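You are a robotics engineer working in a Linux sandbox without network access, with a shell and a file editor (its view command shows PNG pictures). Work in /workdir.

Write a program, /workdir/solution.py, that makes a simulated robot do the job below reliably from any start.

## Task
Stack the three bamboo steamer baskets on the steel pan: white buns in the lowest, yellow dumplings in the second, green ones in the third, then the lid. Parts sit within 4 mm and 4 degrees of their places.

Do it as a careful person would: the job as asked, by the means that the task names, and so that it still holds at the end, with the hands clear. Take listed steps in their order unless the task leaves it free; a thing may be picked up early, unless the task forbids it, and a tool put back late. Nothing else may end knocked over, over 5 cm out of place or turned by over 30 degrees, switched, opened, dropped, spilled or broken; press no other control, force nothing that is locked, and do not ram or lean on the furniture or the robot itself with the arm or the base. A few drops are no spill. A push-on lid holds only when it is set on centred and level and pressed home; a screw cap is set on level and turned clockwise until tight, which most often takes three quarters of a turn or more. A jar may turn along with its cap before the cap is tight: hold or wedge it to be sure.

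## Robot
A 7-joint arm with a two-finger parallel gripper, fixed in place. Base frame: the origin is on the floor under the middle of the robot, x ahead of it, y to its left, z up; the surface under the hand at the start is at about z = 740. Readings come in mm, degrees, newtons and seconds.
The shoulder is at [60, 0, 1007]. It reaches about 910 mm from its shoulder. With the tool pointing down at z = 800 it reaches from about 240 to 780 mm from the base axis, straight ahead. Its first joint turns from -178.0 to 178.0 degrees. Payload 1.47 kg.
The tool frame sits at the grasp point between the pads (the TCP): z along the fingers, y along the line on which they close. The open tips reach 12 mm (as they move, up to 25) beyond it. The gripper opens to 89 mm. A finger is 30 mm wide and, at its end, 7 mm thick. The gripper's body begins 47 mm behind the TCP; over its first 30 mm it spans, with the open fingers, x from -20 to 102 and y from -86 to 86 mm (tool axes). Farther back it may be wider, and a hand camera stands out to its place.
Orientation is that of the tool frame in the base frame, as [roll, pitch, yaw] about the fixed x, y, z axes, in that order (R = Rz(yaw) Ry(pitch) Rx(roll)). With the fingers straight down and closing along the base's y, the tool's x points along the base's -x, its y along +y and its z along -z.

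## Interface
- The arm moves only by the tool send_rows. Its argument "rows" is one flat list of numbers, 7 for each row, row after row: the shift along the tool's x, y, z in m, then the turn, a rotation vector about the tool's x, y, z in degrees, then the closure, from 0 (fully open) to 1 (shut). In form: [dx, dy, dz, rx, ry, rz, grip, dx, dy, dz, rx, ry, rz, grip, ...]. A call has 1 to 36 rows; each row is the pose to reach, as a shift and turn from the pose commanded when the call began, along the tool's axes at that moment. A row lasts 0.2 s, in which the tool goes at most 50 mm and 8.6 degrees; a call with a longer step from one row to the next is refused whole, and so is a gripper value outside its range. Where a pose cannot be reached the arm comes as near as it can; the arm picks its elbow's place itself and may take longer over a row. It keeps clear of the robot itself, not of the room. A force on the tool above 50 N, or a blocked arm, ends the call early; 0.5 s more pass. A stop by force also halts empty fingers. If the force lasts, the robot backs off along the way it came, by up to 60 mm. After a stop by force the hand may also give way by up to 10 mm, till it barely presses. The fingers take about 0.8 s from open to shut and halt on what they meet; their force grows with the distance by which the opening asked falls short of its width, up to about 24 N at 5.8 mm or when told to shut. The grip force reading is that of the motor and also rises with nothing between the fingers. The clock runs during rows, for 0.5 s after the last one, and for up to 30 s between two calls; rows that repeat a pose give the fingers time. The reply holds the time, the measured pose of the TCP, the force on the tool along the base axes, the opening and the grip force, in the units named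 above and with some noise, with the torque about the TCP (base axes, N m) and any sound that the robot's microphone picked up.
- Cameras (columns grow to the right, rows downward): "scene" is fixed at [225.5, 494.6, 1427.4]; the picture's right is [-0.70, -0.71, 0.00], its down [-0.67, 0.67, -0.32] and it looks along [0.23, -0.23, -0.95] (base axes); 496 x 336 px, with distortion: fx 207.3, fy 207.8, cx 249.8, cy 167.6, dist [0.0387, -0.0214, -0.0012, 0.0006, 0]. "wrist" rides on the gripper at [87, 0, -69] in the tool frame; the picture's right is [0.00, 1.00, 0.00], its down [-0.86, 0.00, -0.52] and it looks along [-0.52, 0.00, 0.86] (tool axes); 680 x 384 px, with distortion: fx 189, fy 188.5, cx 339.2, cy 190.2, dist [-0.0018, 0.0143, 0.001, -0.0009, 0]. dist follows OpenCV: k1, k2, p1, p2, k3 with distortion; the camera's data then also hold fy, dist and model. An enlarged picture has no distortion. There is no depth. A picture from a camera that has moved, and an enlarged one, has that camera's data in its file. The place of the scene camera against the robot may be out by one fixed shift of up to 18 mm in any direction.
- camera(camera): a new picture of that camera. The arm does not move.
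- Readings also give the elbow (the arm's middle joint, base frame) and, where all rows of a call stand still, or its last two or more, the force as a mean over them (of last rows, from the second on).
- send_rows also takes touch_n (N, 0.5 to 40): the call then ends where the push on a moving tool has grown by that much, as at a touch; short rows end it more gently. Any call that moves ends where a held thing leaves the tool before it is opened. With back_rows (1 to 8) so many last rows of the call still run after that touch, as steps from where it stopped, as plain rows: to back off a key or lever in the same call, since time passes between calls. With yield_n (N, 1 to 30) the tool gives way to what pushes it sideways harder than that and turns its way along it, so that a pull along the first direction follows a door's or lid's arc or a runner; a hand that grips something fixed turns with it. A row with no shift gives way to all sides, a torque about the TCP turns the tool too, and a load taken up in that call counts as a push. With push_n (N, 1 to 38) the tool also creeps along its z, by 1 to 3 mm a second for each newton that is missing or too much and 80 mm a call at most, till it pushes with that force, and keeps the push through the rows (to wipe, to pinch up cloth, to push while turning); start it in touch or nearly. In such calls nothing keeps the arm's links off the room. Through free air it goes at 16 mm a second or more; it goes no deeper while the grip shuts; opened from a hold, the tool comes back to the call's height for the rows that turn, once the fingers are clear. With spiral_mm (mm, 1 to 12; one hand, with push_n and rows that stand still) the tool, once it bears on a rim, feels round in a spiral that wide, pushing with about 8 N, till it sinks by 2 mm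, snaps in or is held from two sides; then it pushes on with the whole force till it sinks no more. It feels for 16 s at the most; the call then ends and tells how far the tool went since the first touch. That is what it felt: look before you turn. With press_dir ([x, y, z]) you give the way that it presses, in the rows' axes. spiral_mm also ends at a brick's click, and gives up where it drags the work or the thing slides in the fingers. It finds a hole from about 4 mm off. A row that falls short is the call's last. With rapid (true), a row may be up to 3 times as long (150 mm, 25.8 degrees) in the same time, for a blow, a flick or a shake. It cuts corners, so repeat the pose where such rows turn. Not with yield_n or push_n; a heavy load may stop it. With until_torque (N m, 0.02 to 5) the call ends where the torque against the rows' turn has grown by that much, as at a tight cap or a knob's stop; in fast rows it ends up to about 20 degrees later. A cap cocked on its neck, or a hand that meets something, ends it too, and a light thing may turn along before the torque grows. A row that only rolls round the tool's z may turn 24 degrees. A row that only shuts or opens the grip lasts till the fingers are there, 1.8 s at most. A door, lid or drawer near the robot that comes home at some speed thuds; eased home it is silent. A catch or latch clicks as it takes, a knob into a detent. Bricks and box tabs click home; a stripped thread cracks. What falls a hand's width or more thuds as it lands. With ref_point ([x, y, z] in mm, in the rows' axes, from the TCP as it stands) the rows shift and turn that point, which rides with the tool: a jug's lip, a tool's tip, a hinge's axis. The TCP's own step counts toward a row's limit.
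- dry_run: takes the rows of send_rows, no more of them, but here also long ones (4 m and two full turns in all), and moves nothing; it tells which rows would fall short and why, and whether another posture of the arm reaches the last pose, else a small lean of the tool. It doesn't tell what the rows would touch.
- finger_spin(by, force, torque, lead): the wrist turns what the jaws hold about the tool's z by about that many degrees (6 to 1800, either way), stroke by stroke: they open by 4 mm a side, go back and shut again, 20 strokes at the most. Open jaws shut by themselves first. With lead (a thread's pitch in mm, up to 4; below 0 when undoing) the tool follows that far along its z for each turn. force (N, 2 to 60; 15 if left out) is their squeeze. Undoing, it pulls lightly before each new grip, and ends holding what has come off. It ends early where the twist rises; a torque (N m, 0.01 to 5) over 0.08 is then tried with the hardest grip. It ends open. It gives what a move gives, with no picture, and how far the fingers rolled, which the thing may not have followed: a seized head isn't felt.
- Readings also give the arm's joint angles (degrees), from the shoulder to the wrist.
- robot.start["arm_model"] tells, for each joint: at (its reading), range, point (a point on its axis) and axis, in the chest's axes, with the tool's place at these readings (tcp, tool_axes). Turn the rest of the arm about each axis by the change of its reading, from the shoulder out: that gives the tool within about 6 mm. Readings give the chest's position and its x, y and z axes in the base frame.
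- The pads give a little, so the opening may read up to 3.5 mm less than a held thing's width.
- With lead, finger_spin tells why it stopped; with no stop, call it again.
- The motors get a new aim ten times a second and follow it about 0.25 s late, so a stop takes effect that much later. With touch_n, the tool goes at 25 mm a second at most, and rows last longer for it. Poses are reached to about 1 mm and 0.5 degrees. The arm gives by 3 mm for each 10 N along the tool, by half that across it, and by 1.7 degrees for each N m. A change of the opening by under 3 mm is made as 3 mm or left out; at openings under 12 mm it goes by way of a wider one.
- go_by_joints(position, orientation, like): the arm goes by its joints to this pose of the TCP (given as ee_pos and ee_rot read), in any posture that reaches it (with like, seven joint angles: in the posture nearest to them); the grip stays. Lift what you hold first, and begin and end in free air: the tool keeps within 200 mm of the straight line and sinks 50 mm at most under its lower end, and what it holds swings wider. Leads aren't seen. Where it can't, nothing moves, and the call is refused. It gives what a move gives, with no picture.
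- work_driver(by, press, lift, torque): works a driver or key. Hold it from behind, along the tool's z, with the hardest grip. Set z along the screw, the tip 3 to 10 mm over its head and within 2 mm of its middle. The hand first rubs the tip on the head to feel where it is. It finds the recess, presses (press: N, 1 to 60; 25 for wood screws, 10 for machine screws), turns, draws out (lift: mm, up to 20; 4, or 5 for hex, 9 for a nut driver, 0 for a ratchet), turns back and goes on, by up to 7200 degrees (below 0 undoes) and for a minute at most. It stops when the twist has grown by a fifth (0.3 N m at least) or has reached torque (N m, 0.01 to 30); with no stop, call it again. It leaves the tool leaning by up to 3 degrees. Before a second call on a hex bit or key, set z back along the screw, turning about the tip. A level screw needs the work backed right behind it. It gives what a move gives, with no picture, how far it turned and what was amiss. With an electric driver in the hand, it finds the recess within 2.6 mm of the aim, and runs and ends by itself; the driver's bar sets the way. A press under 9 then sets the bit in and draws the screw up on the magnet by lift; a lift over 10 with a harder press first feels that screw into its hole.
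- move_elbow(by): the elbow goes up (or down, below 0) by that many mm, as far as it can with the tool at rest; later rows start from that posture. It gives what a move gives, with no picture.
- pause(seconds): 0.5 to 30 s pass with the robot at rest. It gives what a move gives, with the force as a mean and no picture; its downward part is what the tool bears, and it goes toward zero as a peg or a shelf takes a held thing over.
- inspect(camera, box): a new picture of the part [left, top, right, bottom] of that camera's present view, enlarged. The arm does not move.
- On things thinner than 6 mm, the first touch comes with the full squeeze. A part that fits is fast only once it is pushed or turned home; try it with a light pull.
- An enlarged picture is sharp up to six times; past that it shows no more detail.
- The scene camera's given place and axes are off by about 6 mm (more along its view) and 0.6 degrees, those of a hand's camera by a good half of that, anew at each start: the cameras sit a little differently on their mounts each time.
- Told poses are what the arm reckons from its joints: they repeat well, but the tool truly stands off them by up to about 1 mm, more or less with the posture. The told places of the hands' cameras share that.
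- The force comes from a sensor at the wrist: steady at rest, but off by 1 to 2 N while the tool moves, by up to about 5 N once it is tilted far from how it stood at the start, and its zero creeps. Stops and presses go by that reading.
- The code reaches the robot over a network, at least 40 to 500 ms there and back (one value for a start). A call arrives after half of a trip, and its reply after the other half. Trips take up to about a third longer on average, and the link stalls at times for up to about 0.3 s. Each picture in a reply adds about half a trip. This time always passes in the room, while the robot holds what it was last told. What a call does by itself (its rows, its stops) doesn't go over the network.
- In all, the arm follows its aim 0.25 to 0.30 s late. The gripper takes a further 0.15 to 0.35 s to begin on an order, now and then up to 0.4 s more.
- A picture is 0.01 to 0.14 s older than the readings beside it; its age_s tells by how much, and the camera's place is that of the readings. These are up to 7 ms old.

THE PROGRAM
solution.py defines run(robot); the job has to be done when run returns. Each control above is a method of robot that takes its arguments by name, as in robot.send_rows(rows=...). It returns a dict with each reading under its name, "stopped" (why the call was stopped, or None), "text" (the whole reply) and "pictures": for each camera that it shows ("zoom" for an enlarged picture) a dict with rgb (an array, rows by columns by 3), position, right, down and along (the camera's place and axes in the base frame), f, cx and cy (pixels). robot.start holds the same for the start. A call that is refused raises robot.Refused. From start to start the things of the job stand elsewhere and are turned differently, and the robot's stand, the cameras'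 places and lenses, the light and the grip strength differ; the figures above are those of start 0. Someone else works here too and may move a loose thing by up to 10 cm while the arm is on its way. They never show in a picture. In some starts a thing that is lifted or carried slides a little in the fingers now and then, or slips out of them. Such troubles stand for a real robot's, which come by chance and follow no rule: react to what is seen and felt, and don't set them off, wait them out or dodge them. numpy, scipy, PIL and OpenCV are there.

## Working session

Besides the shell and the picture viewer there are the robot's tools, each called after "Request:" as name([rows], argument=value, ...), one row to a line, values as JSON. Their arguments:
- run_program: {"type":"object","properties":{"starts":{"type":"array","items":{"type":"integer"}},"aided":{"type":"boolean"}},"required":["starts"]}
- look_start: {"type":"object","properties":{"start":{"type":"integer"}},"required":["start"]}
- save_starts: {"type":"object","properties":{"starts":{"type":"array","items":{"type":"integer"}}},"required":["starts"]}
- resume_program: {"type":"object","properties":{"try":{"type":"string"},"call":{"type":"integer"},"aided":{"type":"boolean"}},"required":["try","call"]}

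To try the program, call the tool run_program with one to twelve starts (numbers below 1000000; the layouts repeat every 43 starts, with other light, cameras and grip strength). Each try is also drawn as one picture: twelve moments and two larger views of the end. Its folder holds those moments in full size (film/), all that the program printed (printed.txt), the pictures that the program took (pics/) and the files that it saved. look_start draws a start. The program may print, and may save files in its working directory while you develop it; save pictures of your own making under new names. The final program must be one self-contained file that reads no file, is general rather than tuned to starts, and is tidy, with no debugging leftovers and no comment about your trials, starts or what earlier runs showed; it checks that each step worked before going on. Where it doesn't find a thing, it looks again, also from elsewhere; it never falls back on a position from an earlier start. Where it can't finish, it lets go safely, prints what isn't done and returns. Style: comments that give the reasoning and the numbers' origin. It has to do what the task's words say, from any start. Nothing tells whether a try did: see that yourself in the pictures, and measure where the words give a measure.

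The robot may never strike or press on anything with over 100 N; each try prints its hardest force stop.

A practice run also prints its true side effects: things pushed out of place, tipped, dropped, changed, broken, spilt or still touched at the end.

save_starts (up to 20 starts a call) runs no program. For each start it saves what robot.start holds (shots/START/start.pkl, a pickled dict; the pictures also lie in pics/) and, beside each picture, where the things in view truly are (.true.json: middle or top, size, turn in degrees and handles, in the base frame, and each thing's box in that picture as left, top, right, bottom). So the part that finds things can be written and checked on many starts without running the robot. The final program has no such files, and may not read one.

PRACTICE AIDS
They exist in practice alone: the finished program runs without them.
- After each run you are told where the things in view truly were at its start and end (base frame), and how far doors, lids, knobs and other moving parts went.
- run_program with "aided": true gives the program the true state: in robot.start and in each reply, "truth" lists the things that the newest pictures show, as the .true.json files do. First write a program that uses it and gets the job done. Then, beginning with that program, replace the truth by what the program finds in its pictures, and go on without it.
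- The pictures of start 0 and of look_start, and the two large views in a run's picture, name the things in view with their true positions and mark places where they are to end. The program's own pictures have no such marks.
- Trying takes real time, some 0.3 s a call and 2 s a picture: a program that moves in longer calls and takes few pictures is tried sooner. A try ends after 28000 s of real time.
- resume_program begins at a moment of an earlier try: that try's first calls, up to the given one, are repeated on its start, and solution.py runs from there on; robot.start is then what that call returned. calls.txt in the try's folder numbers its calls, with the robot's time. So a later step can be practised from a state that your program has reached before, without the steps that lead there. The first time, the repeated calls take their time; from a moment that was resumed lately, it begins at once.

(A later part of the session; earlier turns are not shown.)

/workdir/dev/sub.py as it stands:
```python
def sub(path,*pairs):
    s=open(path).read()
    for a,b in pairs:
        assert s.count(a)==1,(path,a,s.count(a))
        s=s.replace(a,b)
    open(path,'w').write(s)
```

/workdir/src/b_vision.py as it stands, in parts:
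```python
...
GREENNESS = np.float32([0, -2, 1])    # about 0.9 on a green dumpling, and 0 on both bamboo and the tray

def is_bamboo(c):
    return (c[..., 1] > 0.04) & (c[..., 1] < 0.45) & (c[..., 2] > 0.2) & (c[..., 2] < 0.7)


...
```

```bash
cd /workdir && cat src/e_job.py; cat dev/dbg.py; cat dev/env.py; cat dev/sub.py
```

```text
# ---------------------------------------------------------------- the job

class Job:
    SPARE_TRIES = 7      # for each step, on top of one for each thing
    HOVER = 18           # between the fingertips or the held thing and what they are about to go down on
    CLOSE, HIGH = 190, 320   # the camera's height over what it looks at

    def __init__(self, robot):
        self.robot, self.arm = robot, Arm(robot)
        self.eyes, self.room = Eyes(robot, self.arm), Room(self.arm)
        self.held = None    # the thing in the hand, with its pose in the hand's frame
        self.origin = None  # the hand's pose where that thing was gripped
        self.tried = []     # the hand's poses in all grips of this step, so that one which failed is not repeated
        self.overlook = None  # the hand's pose from which the stack is judged
        self.steps = [kind for food in FOODS for kind in (BASKET, food)] + [LID]

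    def build(self):
        self.survey()
        while self.steps:
            self.do_step(self.steps[0])
            self.steps.pop(0)

    # ------------------------------------------------ getting about and looking

    def travel(self, goal):
        cargo = moved(self.held.at, envelope(self.held.kind)) if self.held else np.zeros((0, 3))
        self.arm.follow(self.room.route(goal, cargo), 25 if self.held else 35)
        if self.arm.distance_to(goal) > 5:
            raise Again("the hand did not get there")

    def vantage(self, point, height):
        """A pose with the camera over a point, or as near to that as there is reach and room."""
        heading = self.arm.heading(pose(*point))
        turn, lean, back, higher = every(np.arange(-90, 91, 30), (14, 24), (0, 30, 60, 120, 200), (0, 60, 120))
        hands = pose(yaw=heading + turn, lean=lean)
        hands[:, :3, 3] = (point + np.outer(height + higher, (0, 0, 1)) - np.outer(back, unit(heading))
                           - hands[:, :3, :3] @ self.eyes.on_hand[:3, 3])
        cost = (self.room.awkwardness(hands, OPEN) + (back / 20) ** 2 + (higher / 40) ** 2 + lean / 20
                + np.abs(self.arm.twist(hands) - self.arm.twist(self.arm.at)) / 300)
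        if not np.isfinite(cost.min()):
            raise Again("that spot cannot be looked at")
        return hands[cost.argmin()]

    def look_from(self, hand):
        self.arm.asked_gap = OPEN
        self.travel(hand)

    def look_down(self, point, height):
        self.look_from(self.vantage(point, height))

    def view(self, point=None, half=0, past_stack=True):
        """A view in which the held thing and, if the look goes past it, the stack count as hidden parts."""
        view = self.eyes.view(point, half)
        if self.held:
            view.hide(moved(self.arm.measured @ self.held.at, envelope(self.held.kind)))
        for part in self.room.stack[1:] if past_stack else ():
            view.hide(moved(part.at, envelope(part.kind)))
        return view

    def notice(self, view, kind, point, half):
        """Put the loose things of a kind that show round a point on the map, and give them."""
        room, seen = self.room, []
        for at in find(view, kind, (*point[:2], COUNTER + TRAY_FLOOR * (kind in FOODS)), half):
            if kind in FOODS and not room.on_tray(at):
                at = refind(view, kind, raised(at, -TRAY_FLOOR))
            elif kind not in FOODS and view.grain(at[:3, 3]) > 1 and all(apart(at, t.at) > 12 for t in room.of(kind)):
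                # From afar one round thing is easily taken for another, so a new one is checked enlarged.
                at = refind(self.view(at[:3, 3] + (0, 0, kind.height), 110), kind, at, 0.72)
            if at is not None and all(apart(at, part.at) > 60 for part in room.stack):
                seen.append(Thing(kind, at))
                room.add(seen[-1])
        # With more on the map than there can be, those that failed to show have been moved.
        missed = [thing for thing in room.of(kind) if thing not in seen and apart(thing.at, pose(*point)) < half]
        for thing in missed[:max(len(room.of(kind)) - self.left(kind), 0)]:
            room.loose.remove(thing)
        return seen

    def left(self, kind):
        """How many things of a kind are not on the stack."""
        if kind in FOODS and kind not in self.steps:
            return 0
        return kind.count - sum(thing.kind is kind for thing in self.room.stack + self.room.on_top)

    def notice_food(self, point):
        """From above a point: put the tray and the food round it on the map."""
        view = self.view(point, 200)
        tray = find_tray(view, (*point[:2], COUNTER), 260)
        if tray is not None:
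            self.room.add(Thing(TRAY, tray))
        return [thing for kind in FOODS if self.left(kind) for thing in self.notice(view, kind, point, 190)]

    def scan(self, point, for_food):
        """Map all that shows from high over a point of the counter."""
        self.look_down(point, self.HIGH)
        view = self.view()
        tray = find_tray(view, point, 500)
        if tray is not None:
            self.room.add(Thing(TRAY, tray))
        for kind in (PAN, LID, BASKET):
            if self.left(kind):
                self.notice(view, kind, point, 450)
        if for_food:
            self.notice_food(point)

    def spots(self, near):
        """Points all over the known part of the counter, from this one outwards."""
        x, y = every(np.arange(-900, 901, 50), np.arange(-900, 901, 50))
        grid, visited = np.column_stack([x + self.arm.shoulder[0], y + self.arm.shoulder[1], COUNTER + 0 * x]), []
        distance = np.hypot(x, y)
        while True:
            options = grid[(self.room.outside(grid) == 0) & (distance > 330)]
            for spot in visited:
                options = options[np.linalg.norm(options - spot, axis=1) > 180]
            if not len(options):
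                return
            visited.append(options[np.linalg.norm(options[:, :2] - near[:2], axis=1).argmin()])
            yield visited[-1]

    def search(self, kind, near, least=1):
        """Look from one spot after another until so many things of a kind are on the map."""
        for spot in self.spots(near):
            if len(self.room.of(kind)) >= least:
                return
            try:
                self.scan(spot, kind in FOODS)
            except Again as why:
                print(f"Looking for a {kind.name}: {why}")
        if not self.room.of(kind):
            raise Trouble(f"no {kind.name} is to be seen")

    def fetch(self, kind):
        """A loose thing of this kind, freshly seen from above; the farthest first, as it needs the best place."""
        near = self.room.stack[0].at[:3, 3] if self.room.stack else self.arm.at[:3, 3]
        for _ in range(6):
            self.search(kind, near)
            thing = max(self.room.of(kind), key=lambda thing: apart(thing.at, pose(*self.arm.shoulder)))
            near = thing.at[:3, 3]
            if kind in FOODS:
                point = self.room.of(TRAY)[0].at[:3, 3] if self.room.on_tray(thing.at) else near
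                self.look_down(point, self.HIGH)
                seen = [other for other in self.notice_food(point) if other.kind is kind]
                if seen:
                    return max(seen, key=lambda thing: apart(thing.at, pose(*self.arm.shoulder)))
            else:
                point = near + (0, 0, kind.rings[0][1])
                self.look_down(point, self.CLOSE)
                view = self.view(point, 125)
                for found in self.notice(view, kind, point, 25):
                    found.at = with_heading(view, kind, found.at)
                    return found
            if thing in self.room.loose:
                self.room.loose.remove(thing)
            self.scan(np.r_[near[:2], COUNTER], kind in FOODS)
        raise Trouble(f"no {kind.name} shows clearly")

    # ------------------------------------------------ getting ready

    def survey(self):
        """Find everything, beginning where the scene camera shows the blue tray."""
        picture = self.robot.start["pictures"]["scene"]
        plan = Plan(View(picture, colour_cast(picture)), np.r_[self.arm.shoulder[:2], COUNTER], 900, 4)
        patches = plan.blobs(is_blue(plan.colours), 15e3, 80e3)
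        point = max(patches, key=len).mean(0) if patches else np.r_[self.arm.at[:2, 3], COUNTER]
        self.room.widen(point + 100 * unit(np.arange(0, 360, 30)))
        self.scan(point, True)
        self.search(YELLOW, point, 3)
        for kind in (PAN, LID, BASKET):
            self.search(kind, self.middle_of(PAN, LID, BASKET), kind.count)
        self.feel_counter()
        self.calibrate()
        self.scan(self.middle_of(PAN, LID, BASKET), False)
        self.stand_on(self.fetch(PAN))

    def middle_of(self, *kinds):
        things = [thing for thing in self.room.loose if thing.kind in kinds] or self.room.loose
        return np.r_[np.mean([thing.at[:2, 3] for thing in things], 0), COUNTER]

    def feel_counter(self):
        """The told height can be 3 mm off, which is more than the fingertips have to spare. One light touch tells."""
        room, arm, middle = self.room, self.arm, self.middle_of(PAN, TRAY)
        x, y = every(*(np.arange(-250, 251, 20) + middle[:2, None]))
        hands = pose(x, y, COUNTER + tip_length(GREEN.hold), arm.heading(pose(x, y)))
        tips = hands[:, None, :3, 3] * (1, 1, 0)
        cost = (room.awkwardness(hands, GREEN.hold) + np.maximum(40 - room.clearance(tips, None), 0) / 3
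                + room.outside(tips[:, 0]) + [100 * room.on_tray(hand) for hand in hands]
                + apart(hands, pose(*middle)) / 100)
        arm.asked_gap = GREEN.hold
        for _ in range(4):
            hand = hands[cost.argmin()]
            self.travel(raised(hand, 62))
            short = arm.feel_down(hand, 6)
            touched = arm.reply["stopped"]
            arm.rise(62)
            if touched and abs(short) < 5:
                arm.sag += short
                arm.note(arm.reply)
                return
            cost += 100 * (apart(hands, hand) < 80)
        print("The counter's height is uncertain.")

    def calibrate(self):
        """The camera sits up to 6 mm off its told place. The yellow dumplings' red dots serve as marks to find that."""
        for _ in range(3):
            dots = np.array([thing.at[:3, 3] for thing in self.room.of(YELLOW)]) + (0, 0, DOT_HEIGHT)
            middle = dots.mean(0)
            heading, distance = self.arm.heading(pose(*middle)), apart(pose(*middle), pose(*self.arm.shoulder))
            x, y, _ = self.arm.shoulder + unit(heading) * min(distance, 620)
            sightings = []
            for twist, lean, height in ((-120, 0, 150), (0, 0, 150), (120, 0, 150), (0, 0, 250), (0, 30, 170)):
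                self.travel(pose(x, y, COUNTER + height, heading + twist, lean))
                view = self.view(middle, np.linalg.norm(dots - middle, axis=1).max() + 30)
                plan = Plan(view, middle, 160, 0.5)
                found = np.array([blob.mean(0) for blob in plan.blobs(is_dot(plan.colours), 15, 110)]).reshape(-1, 3)
                which, match = np.nonzero(np.linalg.norm(dots[:, None] - found, axis=2) < 20)
                sightings.append((view.picture, which, view.project(found[match])))
            if all(len(which) for _, which, _ in sightings[:3]) and self.eyes.calibrate(sightings, dots) < 0.7:
                return
            self.scan(np.r_[middle[:2], COUNTER], True)
            self.search(YELLOW, middle)
        print("The camera's calibration is uncertain.")

    def stand_on(self, pan):
        """Make the pan the foot of the stack. The leaflet draws it with its -y handle towards the cook."""
        if (np.linalg.inv(pan.at) @ pose(*self.arm.shoulder))[1, 3] > 0:
            pan.at = pan.at @ pose(yaw=180)
        self.room.loose.remove(pan)
        self.room.stack = [pan]
        self.choose_overlook()

    # ------------------------------------------------ the stack

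    def choose_overlook(self):
        """The arm stands up to 1 mm off, depending on its posture. So all levels are judged from one and the same."""
        self.overlook = self.vantage(self.room.stack[0].at[:3, 3] + (0, 0, STACK_HEIGHT), 140)

    def seat(self, kind):
        """The frame in which a thing's places on the stack are given."""
        pan, top = self.room.stack[0], self.room.stack[-1]
        # Up to 1 mm of the play in each joint is used to keep the stack on the pan's axis.
        xy = top.at[:2, 3] + (pan.at - top.at)[:2, 3] / max(apart(pan.at, top.at), 1)
        return pose(*xy, top.at[2, 3] + (BASKET_FLOOR if kind in FOODS else top.kind.height - NEST), yaw_of(pan.at))

    def rim(self):
        top = self.room.stack[-1]
        return top.at[:3, 3] + (0, 0, top.kind.height)

    def stack_offset(self, view):
        """How far the stack's top shows from where it is on the map, or None if it is not about there."""
        top = self.room.stack[-1]
        at = refind(view, top.kind, top.at)
        return None if at is None or apart(at, top.at) > 6 else (at - top.at)[:3, 3]

    def shift_stack(self, by):
        for thing in self.room.stack + self.room.on_top:
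            thing.at = pose(*by) @ thing.at

    def recover_stack(self):
        """Find the stack again after it has been moved."""
        top = self.room.stack[-1]
        for spot in self.spots(self.rim()):
            self.look_down(np.r_[spot[:2], self.rim()[2]], 260)
            for at in find(self.view(past_stack=False), top.kind, np.r_[spot[:2], top.at[2, 3]], 160):
                self.shift_stack(at[:3, 3] - top.at[:3, 3])
                pan = self.room.stack[0]
                self.look_down(moved(pan.at, np.array([[0, -90, PAN.height]]))[0], self.CLOSE + 50)
                yaw = yaw_of(with_heading(self.view(pan.at[:3, 3], 140), PAN, pan.at))
                pan.at = pan.at @ pose(yaw=wrap(yaw - yaw_of(pan.at), 180))
                self.choose_overlook()
                return
        raise Trouble("the stack is not to be seen")

    def review(self, kind):
        """Look down on the stack and note the things of this step that rest on it."""
        self.room.on_top = self.room.on_top if kind in FOODS else self.room.on_top[:1]
        for _ in range(3):
            self.look_from(self.overlook)
            view = self.view(self.rim(), 125, past_stack=False)
            if kind not in FOODS:
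                for at in find(view, kind, self.seat(kind)[:3, 3], 20):
                    self.room.on_top = [Thing(kind, with_heading(view, kind, fit(view, kind, at, RAISED, (4, 2.5))))]
                    return
            offset = self.stack_offset(view)
            if offset is not None:
                self.shift_stack(offset)
                found = find(view, kind, self.seat(kind)[:3, 3], 45) if kind in FOODS else []
                self.room.on_top = [Thing(kind, at) for at in found if apart(at, self.seat(kind)) < 55]
< truncated lines 289-304 >
... put right those that sit badly, until all its places are filled."""
        tries, self.tried = len(kind.places) + self.SPARE_TRIES, []
        for attempt in range(tries + 1):
            try:
                self.review(kind)
                # Until the tries run short, a margin is kept for the camera's error and for what goes on a basket.
                allowed = 1 if attempt >= tries - 3 else 0.6 if kind is BASKET else 0.8
                free = [p for p in kind.places if all(self.miss(thing, p) > allowed for thing in self.room.on_top)]
                astray = [t for t in self.room.on_top if all(self.miss(t, p) > allowed for p in kind.places)]
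                if not free:
                    if kind not in FOODS:
                        part = self.room.on_top.pop()
                        self.room.stack.append(Thing(kind, pose(*part.at[:2, 3], self.seat(kind)[2, 3], yaw_of(part.at))))
                    self.room.on_top = []
                    return
                if attempt < tries:
                    self.take(astray[0] if astray else self.fetch(kind), free)
                    self.put(free)
            except Again as why:
                print(f"{kind.name}: {why}; trying again")
                self.let_go()
        raise Trouble(f"the {kind.name} does not get into its place")

    # ------------------------------------------------ taking and putting

    def staging(self, kind, hands):
        """Where the hand waits before it goes down. A basket or the lid would hide the stack, so it stays back."""
        if kind in FOODS:
            return raised(hands, BASKET.height - BASKET_FLOOR + self.HOVER)
        back = np.broadcast_to(np.eye(4), hands.shape).copy()
        back[..., :3, 3] = -50 * unit(yaw_of(hands)) + (0, 0, NEST + self.HOVER)
        return back @ hands

    def putting_costs(self, kind, places, ways, without=None):
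        """The settings at these places, and the cost of each setting (rows) in each way of holding (columns)."""
        own, cost = settings(kind, places)
        hands = (self.seat(kind) @ own)[:, None] @ ways
        via = self.staging(kind, hands)
        over = raised(hands, max((via - hands)[..., 2, 3].max(), self.retreat(kind)))
        return own, cost[:, None] + self.room.awkwardness(hands, kind.width + kind.slack[-1], (via, over), without)

    def retreat(self, kind):
        """How far the open hand has to rise to be clear of a thing on the stack."""
        return (BASKET.height - BASKET_FLOOR if kind in FOODS else kind.height) - kind.tips + 7

    def take(self, thing, places):
        """Grip a thing in the way that suits both its place and the one that it is going to."""
        kind, room, arm = thing.kind, self.room, self.arm
        ways, cost = grips(kind)
        # In a basket there is little room, so the hand may come down off centre and draw the food in as it closes.
        cramped = kind in FOODS and thing in room.on_top
        yaw, aside = every([0] if kind.period else np.arange(0, 360, 15), (-3, -1.5, 0, 1.5, 3) if cramped else [0])
        turns = pose(yaw=yaw) @ pose(y=aside)
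        hands = (thing.at @ turns)[:, None] @ ways
        lift = (BASKET.height - BASKET_FLOOR if cramped else kind.height) - kind.tips + self.HOVER
        cost = cost + self.putting_costs(kind, places, ways, thing)[1].min(0) + (aside[:, None] / 1.5) ** 2
        for earlier in self.tried:
            cost += 8 * (np.linalg.norm((hands - earlier) @ (80, 0, 0, 1), axis=-1) < 15)
        total = np.array([cost + room.awkwardness(hands, kind.width + slack, [raised(hands, lift)], thing) + 1.5 * i
                          for i, slack in enumerate(kind.slack)])
        opening, turn, way = np.unravel_index(total.argmin(), total.shape)
        if not total.min() < 150:
            raise Trouble(f"there is no way to grip the {kind.name}")
        hand = hands[turn, way]
        self.tried.append(hand)
        arm.asked_gap = kind.width + kind.slack[opening]
        self.travel(raised(hand, lift))
        if thing in room.loose:
            # A last look, from the posture of the grip: someone may have moved it while the arm was on its way.
            view = self.view(thing.at[:3, 3] + (0, 0, kind.height / 2), kind.radius + 25)
            at = refind(view, kind, thing.at)
            if at is None or apart(at, thing.at) > 6 or abs(wrap(yaw_of(at) - yaw_of(thing.at))) > 8:
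                raise Again("it is no longer where it was")
            hand = at @ turns[turn] @ ways[way]
            self.travel(raised(hand, lift))
        if arm.feel_down(hand) > 2.5:
            raise Again("the fingers met something on the way down")
        arm.grip(kind.hold)
        if kind in FOODS:
            arm.settle()
        elif abs(arm.gap - kind.width) > 3.5:
            arm.grip(kind.width + kind.slack[-1])
            raise Again("the fingers did not close on it")
        for things in (room.loose, room.on_top):
            if thing in things:
                things.remove(thing)
        # The fingers centre the thing between them; in the other directions it stays where it was.
        drift = (np.linalg.inv(arm.measured) @ hand)[:3, 3] * (1, 0, 1)
        self.held, self.origin = Thing(kind, pose(*drift) @ np.linalg.inv(ways[way])), arm.at

    def check_hold(self):
        """Make sure that the thing is still in the hand, and measure how a basket or the lid hangs in it."""
        kind, hand = self.held.kind, self.arm.measured
        at = hand @ self.held.at
        view = self.eyes.view(None if kind not in FOODS else at[:3, 3] + (0, 0, kind.height / 2), 50)
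        if not (looks_like(view, kind, at) if kind in FOODS else abs(self.arm.gap - kind.width) < 3.5):
            self.held = None
            raise Again("it is not in the fingers")
        # A tilt is hard to see from here, so it is assumed only if a plain shift does not explain the picture.
        for free in () if kind in FOODS else (SLID, SWUNG):
            now = fit(view, kind, at, free, frame=hand)
            if agreement(view, kind, now) > 0.65:
                self.held.at = np.linalg.inv(hand) @ now
                return

    def put(self, places):
        """Set the held thing down in the best of these places."""
        kind, arm = self.held.kind, self.arm
        for _ in range(4):
            own, cost = self.putting_costs(kind, places, np.linalg.inv(self.held.at)[None])
            if not cost.min() < 150:
                raise Again("its place cannot be reached in this grip")
            place = self.seat(kind) @ own[cost.argmin()]
            planned = place @ np.linalg.inv(self.held.at)
            self.travel(self.staging(kind, planned))
            self.check_hold()
            offset = self.stack_offset(self.view(self.rim(), 95, past_stack=False))
            if offset is None:
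                raise Again("the stack is no longer where it was")
            # A small offset is the arm's own in this posture. A larger one means that the stack has moved.
            if np.linalg.norm(offset) > 3:
                self.shift_stack(offset)
            hand = pose(*offset) @ place @ np.linalg.inv(self.held.at)
            if apart(hand, planned) < 6:
                break
        arm.follow([arm.line(raised(hand, self.staging(kind, hand)[2, 3] - hand[2, 3]))], 15)
        # Food is let go just over the slats. A basket or the lid goes down until it bears.
        if arm.feel_down(hand, 0 if kind in FOODS else 3) > 14:
            raise Again("it met something on the way down")
        self.room.on_top.append(Thing(kind, arm.measured @ self.held.at))
        self.release()

    def release(self):
        kind, self.held = self.held.kind, None
        self.arm.grip(kind.width + kind.slack[-1])
        self.arm.rise(self.retreat(kind))

    def let_go(self):
        """Get the hand empty and free: what it holds goes back to where it was taken from."""
        try:
            if self.held:
                self.check_hold()
                self.travel(raised(self.origin, 60))
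                self.arm.feel_down(self.origin)
        except Again as why:
            print(f"Putting it back: {why}")
        if self.held:
            thing = Thing(self.held.kind, self.arm.measured @ self.held.at)
            if thing.at[2, 3] < COUNTER + 10:
                self.room.add(thing)
            self.release()
        else:
            self.arm.rise(50)


def run(robot):
    job = Job(robot)
    try:
        job.build()
        print("Done: the steamer is stacked and closed.")
    except (Trouble, Again, robot.Refused) as why:
        print(f"Stopped: {why}. Not done: {', '.join(kind.name for kind in job.steps)}.")
        job.let_go()


# ---- development only
import pickle, time, traceback
np.set_printoptions(precision=1, suppress=True, linewidth=200)
NAMES = {PAN: 'pan', BASKET: 'basket', LID: 'lid', BUN: 'bun', YELLOW: 'open', GREEN: 'cres', TRAY: 'tray'}
LOG = []; TRUTH = [None]; NCALL = [0]; TRACE = []
class Proxy:
    def __init__(s, r): s._r = r; s.start = r.start; s.Refused = r.Refused; TRUTH[0] = r.start.get('truth')
    def __getattr__(s, n):
        f = getattr(s._r, n)
        def g(**k):
            r = f(**k); NCALL[0] += 1
            if r.get('truth') is not None: TRUTH[0] = r['truth']; watch(r['truth'])
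            if r.get('stopped') and 'as much as' not in r['stopped']: say('STOP', r['stopped'], r.get('force'), r.get('finger_gap'))
            if n == 'send_rows' and any(w in r['text'] for w in ('short', 'sound', 'heard', 'thud')): say('TEXT', r['text'].replace('\n', ' | ')[:600])
            return r
        return g
SEEN = []
def watch(T):
    j = JOB[0]
    for t in T:
        if not any(n in t['name'] for n in NAMES.values()): continue
        c = np.array(t['centre'])
        if j and j.held and NAMES[j.held.kind] in t['name'] and np.linalg.norm(c - moved(j.arm.measured @ j.held.at, np.array([[0, 0, j.held.kind.height / 2]]))[0]) < 40: continue
        if j and j.held and NAMES[j.held.kind] in t['name'] and c[2] > 775 and np.linalg.norm(c[:2] - j.room.stack[0].at[:2, 3]) > 200: continue
        if any(u['name'] == t['name'] and np.linalg.norm(c - u['centre']) < 4 and abs(u['tilt'] - t['tilt']) < 5 for u in SEEN): continue
        SEEN.append(t)
        if NCALL[0] > 3 and not (j.held and NAMES[j.held.kind] in t['name']) and (not j.room.stack or t['tilt'] > 2 or np.linalg.norm(c[:2] - j.room.stack[0].at[:2, 3]) > 45 or 'pan' in t['name']): say('NEW', t['name'], t['centre'], 'yaw', t['yaw'], 'tilt', t['tilt'])
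def say(*a): TRACE.append(' '.join(str(x) for x in (NCALL[0],) + a))
def err(kind, at):
    T = [t for t in TRUTH[0] or [] if NAMES[kind] in t['name']]
    if not T: return ''
    c = moved(at, np.array([[0, 0, kind.height / 2]]))[0]
    t = min(T, key=lambda t: np.linalg.norm(c - t['centre']))
    return 'err %s yaw %.1f tilt %.1f/%s' % (c - t['centre'], wrap(yaw_of(at) - t['yaw'], kind.period) if kind.period else 0, tilt_of(at), t['tilt'])
def hook(cls, name, before=None, after=None):
    f = getattr(cls, name)
    def g(s, *a, **k):
        if before: before(s, *a, **k)
        r = f(s, *a, **k)
        if after: after(s, r, *a, **k)
        return r
    setattr(cls, name, g)
def rel(s, t):
    k = t.kind; p = min(k.places, key=lambda p: s.miss(t, p)); q = numbers(np.linalg.inv(s.seat(k) @ pose(*k.spread * unit(p), p)) @ t.at)
    return 'rad %.1f tan %.1f dz %.1f turn %.1f pan %.1f' % (*q[:3], wrap(q[3] - 90 * (k is GREEN), k.period) if k.period else 0, apart(s.seat(k), s.room.stack[0].at))
hook(Job, 'stack_offset', after=lambda s, r, v: say('  offset', r, 'raised', (fit(v, s.room.stack[-1].kind, s.room.stack[-1].at, RAISED) - s.room.stack[-1].at)[:3, 3]) if s.held else None)
def hn(arm): q = numbers(arm.measured); return '%s tw %.0f st %.0f' % (q, arm.twist(arm.measured), arm.stretch(arm.measured))
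hook(Eyes, 'view', after=lambda s, v, *a, **k: LOG.append(dict(call=NCALL[0], pic=v.picture, hand=s.arm.measured, gap=s.arm.gap, cast=s.cast, mount=s.mount, truth=TRUTH[0], args=a, held=JOB[0].held and (NAMES[JOB[0].held.kind], JOB[0].held.at), who=[f.name for f in traceback.extract_stack()[-6:-2]])))
hook(Eyes, 'calibrate', after=lambda s, r, si, d: say('cal', [len(x[1]) for x in si], 'miss %.2f' % r, numbers(s.mount).round(2).tolist(), 'cast', (s.cast * 100)))
hook(Job, 'scan', after=lambda s, r, p, f: say('scan', p, [(NAMES[t.kind], *t.at[:2, 3].round().astype(int).tolist()) for t in s.room.loose]))
hook(Job, 'fetch', after=lambda s, t, k: say('fetch', NAMES[k], numbers(t.at)[:4], err(k, t.at)))
hook(Job, 'review', after=lambda s, r, k: say('review', NAMES[k], 'top', err(s.room.stack[-1].kind, s.room.stack[-1].at), *['\n     miss %s %.1f %s %s' % (NAMES[k], 4 * min(s.miss(t, p) for p in k.places), rel(s, t), err(k, t.at)) for t in s.room.on_top]))
hook(Job, 'take', after=lambda s, r, t, p: say('took', NAMES[t.kind], hn(s.arm), 'gap', s.arm.gap, 'F', s.arm.reply['grasp_force']))
hook(Job, 'check_hold', after=lambda s, r: say('hold', s.arm.gap, s.arm.reply['grasp_force'], err(s.held.kind, s.arm.measured @ s.held.at)))
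hook(Arm, 'feel_down', after=lambda s, r, g, f=0: say('  down short %.1f' % r, 'touch' if s.reply['stopped'] else '', s.reply['force'], hn(s), 'xy %.1f' % apart(s.measured, g)))
JOB = [None]
hook(Job, 'build', before=lambda s: JOB.__setitem__(0, s))
_run = run; _print = print
def print(*a): say('PRINT', *a); _print(NCALL[0], *a)
def run(robot):
    t0 = time.time(); c0 = time.process_time()
    try: _run(Proxy(robot))
    except Exception: print(traceback.format_exc())
    finally:
        _print('calls', NCALL[0], 'pics', len(LOG), 'real %.0f cpu %.0f' % (time.time() - t0, time.process_time() - c0))
        open('trace.txt', 'w').write('\n'.join(TRACE) + '\n'); pickle.dump(LOG, open('log.pkl', 'wb'))
import sys,time,pickle,glob
exec(''.join(open(f'/workdir/src/{n}.py').read() for n in ('a_base','b_vision','c_arm','d_plan','e_job')))
np.set_printoptions(precision=1,suppress=True,linewidth=200)
NAMES = {PAN: 'pan', BASKET: 'basket', LID: 'lid', BUN: 'bun', YELLOW: 'open', GREEN: 'cres', TRAY: 'tray'}
KINDS={v:k for k,v in NAMES.items()}
def load(run): return pickle.load(open(glob.glob(f'/workdir/runs/{run}*')[0]+'/log.pkl','rb'))
def mkview(e,held=False):
    v=View(e['pic'],e['cast'],e['mount'])
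    for low, high in finger_boxes(e['gap']) + BODY_BOXES[:1]: v.hide(moved(e['hand'], np.column_stack(every(*zip(low, high)))))
    if held and e['held']: v.hide(moved(e['hand']@e['held'][1],envelope(KINDS[e['held'][0]])))
    return v
def montage(ims,cols,name='/workdir/dev/z.png',w=680,h=385):
    ims=[cv2.resize(im,(w,h),interpolation=cv2.INTER_AREA) for im in ims]
    while len(ims)%cols: ims.append(0*ims[0])
    cv2.imwrite(name,np.vstack([np.hstack(ims[i:i+cols]) for i in range(0,len(ims),cols)])[...,::-1])
def sub(path,*pairs):
    s=open(path).read()
    for a,b in pairs:
        assert s.count(a)==1,(path,a,s.count(a))
        s=s.replace(a,b)
    open(path,'w').write(s)
```

```bash
cd /workdir && sed -n 230,262p src/e_job.py; diff dev/src_v23/b_vision.py src/b_vision.py; cat dev/e14.py; cat dev/t15.py; cat dev/t10.py; cat dev/show.py
```

```text
        self.choose_overlook()

    # ------------------------------------------------ the stack

    def choose_overlook(self):
        """The arm stands up to 1 mm off, depending on its posture. So all levels are judged from one and the same."""
        self.overlook = self.vantage(self.room.stack[0].at[:3, 3] + (0, 0, STACK_HEIGHT), 140)

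    def seat(self, kind):
        """The frame in which a thing's places on the stack are given."""
        pan, top = self.room.stack[0], self.room.stack[-1]
        # Up to 1 mm of the play in each joint is used to keep the stack on the pan's axis.
        xy = top.at[:2, 3] + (pan.at - top.at)[:2, 3] / max(apart(pan.at, top.at), 1)
        return pose(*xy, top.at[2, 3] + (BASKET_FLOOR if kind in FOODS else top.kind.height - NEST), yaw_of(pan.at))

    def rim(self):
        top = self.room.stack[-1]
        return top.at[:3, 3] + (0, 0, top.kind.height)

    def stack_offset(self, view):
        """How far the stack's top shows from where it is on the map, or None if it is not about there."""
        top = self.room.stack[-1]
        at = refind(view, top.kind, top.at)
        return None if at is None or apart(at, top.at) > 6 else (at - top.at)[:3, 3]

    def shift_stack(self, by):
        for thing in self.room.stack + self.room.on_top:
            thing.at = pose(*by) @ thing.at

    def recover_stack(self):
        """Find the stack again after it has been moved."""
        top = self.room.stack[-1]
        for spot in self.spots(self.rim()):
18a19,21
> GREENNESS = np.float32([0, -2, 1])    # about 0.9 on a green dumpling, and 0 on both bamboo and the tray
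> 
> 
32c35
<     return (c[..., 1] < -0.06) & (c[..., 2] > 0.2)
---
>     return (c @ GREENNESS > 0.3) & (c[..., 1] < 0.13) & (c[..., 2] > 0.1)
148c151
< def edge_offsets(view, points, normals, reach):
---
> def edge_offsets(view, kind, points, normals, reach):
157c160,161
<     strength = np.sqrt(np.linalg.norm(slope * (1, 1.5, 1.5), axis=2)).reshape(lines.shape[:3]).mean(1)
---
>     slope = np.maximum(-slope @ GREENNESS, 0) if kind is GREEN and SIGNED else np.linalg.norm(slope * (1, 1.5, 1.5), axis=2)
>     strength = np.sqrt(slope).reshape(lines.shape[:3]).mean(1)
173c177
<         offsets, _, seen = edge_offsets(view, points, normals, reach)
---
>         offsets, _, seen = edge_offsets(view, kind, points, normals, reach)
199c203
<     offsets, _, seen = edge_offsets(view, moved(at, own), normals @ at[:3, :3].T, 4 * close)
---
>     offsets, _, seen = edge_offsets(view, kind, moved(at, own), normals @ at[:3, :3].T, 4 * close)
270c274
<         offsets, _, seen = edge_offsets(view, moved(trial, own), normals @ trial[:3, :3].T, 2.5)
---
>         offsets, _, seen = edge_offsets(view, GREEN, moved(trial, own), normals @ trial[:3, :3].T, 2.5)
310c314
<             _, strength, seen = edge_offsets(view, moved(trial, own), normals @ trial[:3, :3].T, 0.8)
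---
>             _, strength, seen = edge_offsets(view, kind, moved(trial, own), normals @ trial[:3, :3].T, 0.8)

def run(robot):
    job=Job(robot); arm=job.arm; out=[]; rng=np.random.default_rng(int(abs(robot.start['ee_pos'][0])*10))
    np.set_printoptions(precision=1, suppress=True, linewidth=200)
    job.survey(); job.putting_costs=lambda k,p,w,t=None:(None,np.zeros((1,len(w))))
    job.look_down(job.room.of(TRAY)[0].at[:3,3],320); job.notice_food(job.room.of(TRAY)[0].at[:3,3])
    class Stop(Exception): pass
    def stop(g): raise Stop()
    for kind in FOODS:
        things=list(job.room.of(kind)); rng.shuffle(things)
        for thing,cond in zip(things,CONDS[kind]):
            hold=cond[0]; object.__setattr__(kind,'hold',hold); job.tried=[]; arm.grip=stop
            try: job.take(thing,kind.places)
            except Again as e: out.append(f'{kind.name} {e}'); job.let_go(); continue
            except Stop: pass
            del arm.grip
            base=arm.at; line=[]; n=0; wide=kind.width+cond[1]
            for k in range(CYCLES):
                arm.asked_gap=wide
                arm.send(np.array([arm.at,base@pose(y=rng.uniform(-.7,.7)*(k>0)),]))
                arm.send(np.array([arm.at]*2)); t0=arm.reply['time_s']
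                close(arm,*cond); a=(arm.reply['stopped'],arm.gap,arm.reply['grasp_force']); t=arm.reply['time_s']-getattr(arm,'t0',t0)
                arm.send(np.array([arm.at]*7)); b=(arm.reply['stopped'],arm.gap,arm.reply['grasp_force'])
                odd=any(s or abs(g-hold)>2.0 or f>7 for s,g,f in (a,b))
                line.append('*'*bool(odd)+'%.1fs,'%t+'>'.join('%s%.1f/%.1f'%('!'*bool(s),g,f) for s,g,f in (a,b)))
                if cond[2]==6: line.append(arm.note_)
                if k in (0,5):
                    def near(): return min([t for t in robot.camera(camera='wrist')['truth'] if t['name'].split()[-1] in ('bun','dumpling')],key=lambda t:np.linalg.norm(np.array(t['centre'])[:2]-base[:2,3]))
                    at=arm.at; u0=near()
                    try: arm.follow([arm.line(raised(at,10))],6); arm.send(np.array([arm.at]*20)); u=near(); line.append('[up %s tilt %s>%s]'%(np.array(u['centre'])-u0['centre'],u0['tilt'],u['tilt'])); arm.follow([arm.line(at)],6)
                    except Again: line.append('STOP')
                if odd: arm.settle(); n+=1
                if n>=1+(kind is BUN): break
            out.append(f'{kind.name} {cond} events {n} of {k+1}: '+' '.join(line))
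            arm.grip(wide); arm.rise(45)
    print('\n'.join(l.split(':')[0] for l in out)); open('trace.txt','w').write('\n'.join(out)+'\n')
def close(arm,hold,slack,how=0,up=0):
    def R(*rs):
        r=arm.robot.send_rows(rows=[float(x) for rz,g in rs for x in (0,0,0,0,0,rz,1-g/OPEN)]); arm.note(r); arm.asked_gap=rs[-1][1]
    if how==0: arm.grip(hold)
    if how==1: R((0,hold),(0,hold+up))
    if how==2: R(*[(s*.7,hold) for s in (1,-1)*5],(0,hold))
    if how==5: R(*[(.1*(-1)**k,hold+up*(k>=3)) for k in range(6)],(0,hold+up))
    if how==6:
        at=arm.at; R((0,up)); R((0,up+5)); arm.follow([arm.line(raised(at,20))],10); R((0,hold)); g=arm.gap; arm.asked_gap=hold+1
        f0=np.array(arm.reply['force']); arm.t0=arm.reply['time_s']; arm.follow([arm.line(at)],3); arm.note_='g%.1f f%s'%(g,np.array(arm.reply['force'])-f0)
CONDS={GREEN:((24.4,9,5,1.5),(24.4,9,6,28.4),(26.8,9,0)),YELLOW:((29.4,9,5,1.3),(29.4,9,5,1.3),(30.4,9,6,33.4),(31.8,9,0)),BUN:((39.4,9,5,1.4),(40.4,9,6,43.4),(41.8,9,0))}; CYCLES=12
exec(open('dev/env.py').read())
import os
np.set_printoptions(precision=2)
R={}
for d in sorted(glob.glob('runs/02[12]_*')):
    L=pickle.load(open(d+'/log.pkl','rb'))
    for e in L:
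        who=e['who'][-2]
        if who not in('review','take','notice_food') or not e['truth']: continue
        T=[t for t in e['truth'] if 'cres' in t['name'] and t['tilt']<3 and (t['centre'][2]>890)==(who=='review')]
        if who=='take': T=[t for t in T if np.linalg.norm(np.array(e['args'][0])-t['centre'])<8]
        if who=='notice_food' and (e['call']<40 or not any('basket' in t['name'] and t['centre'][2]>900 for t in e['truth'])): continue
        if not T or any('lid' in t['name'] and t['centre'][2]>900 for t in e['truth']): continue
        v=mkview(e); off=np.zeros(3)
        if who=='review':
            b=max([t for t in e['truth'] if 'basket' in t['name']],key=lambda t:t['centre'][2]); a=pose(*b['centre'][:2],884); off=(fit(v,BASKET,a)-a)[:3,3]
        for SIGNED in (0,1):
            foot=895 if who=='review' else 744
            found=find(v,GREEN,np.r_[np.mean([t['centre'][:2] for t in T],0),foot],45 if who=='review' else 120) if who!='take' else [x for x in [refind(v,GREEN,pose(*T[0]['centre'][:2],foot,T[0]['yaw'])@pose(1,-1,0,2))] if x is not None]
            for t in T:
                a=pose(*(np.array(t['centre'][:2])+off[:2]),foot,t['yaw']); f=[x for x in found if apart(x,a)<6]
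                if not f: R.setdefault((who,SIGNED,'miss'),[]).append((d[5:],e['call'])); continue
                q=numbers(np.linalg.inv(a)@f[0]); R.setdefault((who,SIGNED),[]).append([q[0],q[1],wrap(q[3],180),abs(q[3])>90,agreement(v,GREEN,f[0])])
for k in sorted(R,key=str):
    if len(k)==3: print(k,R[k])
    else: a=np.array(R[k]); print(k,len(a),'mean',a.mean(0),'sd',a.std(0),'min',a.min(0),'max',a.max(0))
exec(open('dev/env.py').read())
# reviews of greens: what find does with each true one
ims=[]
for run in sys.argv[1:]:
    L=load(run)
    for e in L:
        if e['who'][-2]!='review' or not e['truth']: continue
        T=[t for t in e['truth'] if 'cres' in t['name'] and t['centre'][2]>890 and t['tilt']<5]
        if not T or any('lid' in t['name'] and t['centre'][2]>900 for t in e['truth']): continue
        v=mkview(e); c0=np.mean([t['centre'] for t in e['truth'] if 'basket' in t['name']],0)
        found=find(v,GREEN,np.r_[c0[:2],895],45); plan=Plan(v,np.r_[c0[:2],903],71,1.0); areas=[len(b) for b in plan.blobs(is_green(plan.colours),50,9000)]
        bad=False
        for t in T:
            at=fit(v,GREEN,pose(*t['centre'][:2],895,t['yaw']),TURNED)
            ok=any(apart(at,f)<5 for f in found)
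            if not ok: print(run,e['call'],'MISSED agree %.2f'%agreement(v,GREEN,at),'green %.2f'%share_of(v,is_green,at,(3,7),14),areas); bad=True
        if bad and len(ims)<4:
            im=e['pic']['rgb'].copy(); ims+= [im, np.dstack([is_green(v.colours)*255]*3).astype(np.uint8)]
montage(ims,2)
# usage: show.py RUN COLS call...
exec(open('/workdir/dev/env.py').read())
L=load(sys.argv[1]); want=[int(a) for a in sys.argv[3:]]; ims=[]
for e in L:
    if e['call'] in want:
        im=e['pic']['rgb'].copy(); v=mkview(e,True)
        c,_=cv2.findContours((v.clear<.5).astype(np.uint8),cv2.RETR_LIST,cv2.CHAIN_APPROX_SIMPLE); cv2.drawContours(im,c,-1,(0,255,255),1)
        cv2.putText(im,f"{e['call']} {e['who'][-2:]}",(5,20),0,.6,(255,0,0),2); ims.append(im)
cols=int(sys.argv[2]); montage(ims,cols,w=min(680,1400//cols),h=min(680,1400//cols)*385//680)
```

View /workdir/start0/pics/000_scene.png

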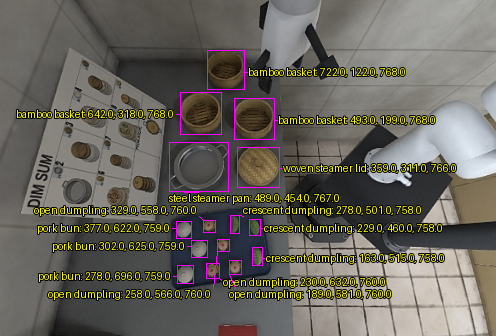

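```bash
cd /workdir && sed -n 270,312p src/e_job.py
cp dev/src_v23/b_vision.py src/b_vision.py
python3 - <<'E'
exec(open('dev/sub.py').read())
sub('src/b_vision.py',
('''def is_bamboo(c):''','''GREENNESS = np.float32([0, -2, 1])    # about 0.9 on a green dumpling, and 0 on both bamboo and the tray


def is_bamboo(c):'''),
('''(c[..., 1] < -0.06) & (c[..., 2] > 0.2)''','''(c @ GREENNESS > 0.3) & (c[..., 1] < 0.13) & (c[..., 2] > 0.1)'''))
E
sed -n 15,25p src/b_vision.py; python3 dev/t10.py 022_start8 022_start9
```

```text
                self.choose_overlook()
                return
        raise Trouble("the stack is not to be seen")

    def review(self, kind):
        """Look down on the stack and note the things of this step that rest on it."""
        self.room.on_top = self.room.on_top if kind in FOODS else self.room.on_top[:1]
        for _ in range(3):
            self.look_from(self.overlook)
            view = self.view(self.rim(), 125, past_stack=False)
            if kind not in FOODS:
                for at in find(view, kind, self.seat(kind)[:3, 3], 20):
                    self.room.on_top = [Thing(kind, with_heading(view, kind, fit(view, kind, at, RAISED, (4, 2.5))))]
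                    return
            offset = self.stack_offset(view)
            if offset is not None:
                self.shift_stack(offset)
                found = find(view, kind, self.seat(kind)[:3, 3], 45) if kind in FOODS else []
                self.room.on_top = [Thing(kind, at) for at in found if apart(at, self.seat(kind)) < 55]
                return
            self.recover_stack()
        raise Trouble("the top of the stack does not show clearly")

    def miss(self, thing, place):
        """How far a thing is from a place, as a share of the 4 mm and 4 degrees allowed."""
        kind, seat = thing.kind, self.seat(thing.kind)
        own = pose(*kind.spread * unit(place), place + 90 * (kind is GREEN))
        # It has to sit right both on the part under it and over the pan.
        aside = max(apart(thing.at, pose(*part.at[:3, 3], yaw_of(seat)) @ own)
                    for part in (self.room.stack[0], self.room.stack[-1]))
        turn = abs(wrap(yaw_of(thing.at) - yaw_of(seat @ own), kind.period)) if kind.period else 0
        return max(aside, abs(thing.at[2, 3] - seat[2, 3]), turn) / 4

    def do_step(self, kind):
        """Bring things of a kind to the stack, and put right those that sit badly, until all its places are filled."""
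        tries, self.tried = len(kind.places) + self.SPARE_TRIES, []
        for attempt in range(tries + 1):
            try:
                self.review(kind)
                # Until the tries run short, a margin is kept for the camera's error and for what goes on a basket.
                allowed = 1 if attempt >= tries - 3 else 0.6 if kind is BASKET else 0.8
                free = [p for p in kind.places if all(self.miss(thing, p) > allowed for thing in self.room.on_top)]
                astray = [t for t in self.room.on_top if all(self.miss(t, p) > allowed for p in kind.places)]


# Measured (red over green, green over blue): bamboo (0.2, 0.37), tray (-0.14, -0.24), bun (0.02, 0.05),
# green dumpling (-0.2, 0.5), a yellow dumpling's pink top (0.2, 0.07) and its red dot (0.76, 0.65).
GREENNESS = np.float32([0, -2, 1])    # about 0.9 on a green dumpling, and 0 on both bamboo and the tray


def is_bamboo(c):
    return (c[..., 1] > 0.04) & (c[..., 1] < 0.45) & (c[..., 2] > 0.2) & (c[..., 2] < 0.7)


022_start8 245 MISSED agree 0.64 green 1.00 [1082]
022_start8 290 MISSED agree 0.28 green 1.00 [3475]
022_start9 242 MISSED agree 0.74 green 1.00 [1255, 1054]
022_start9 261 MISSED agree 0.72 green 1.00 [3800]
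022_start9 261 MISSED agree 0.93 green 1.00 [3800]
```

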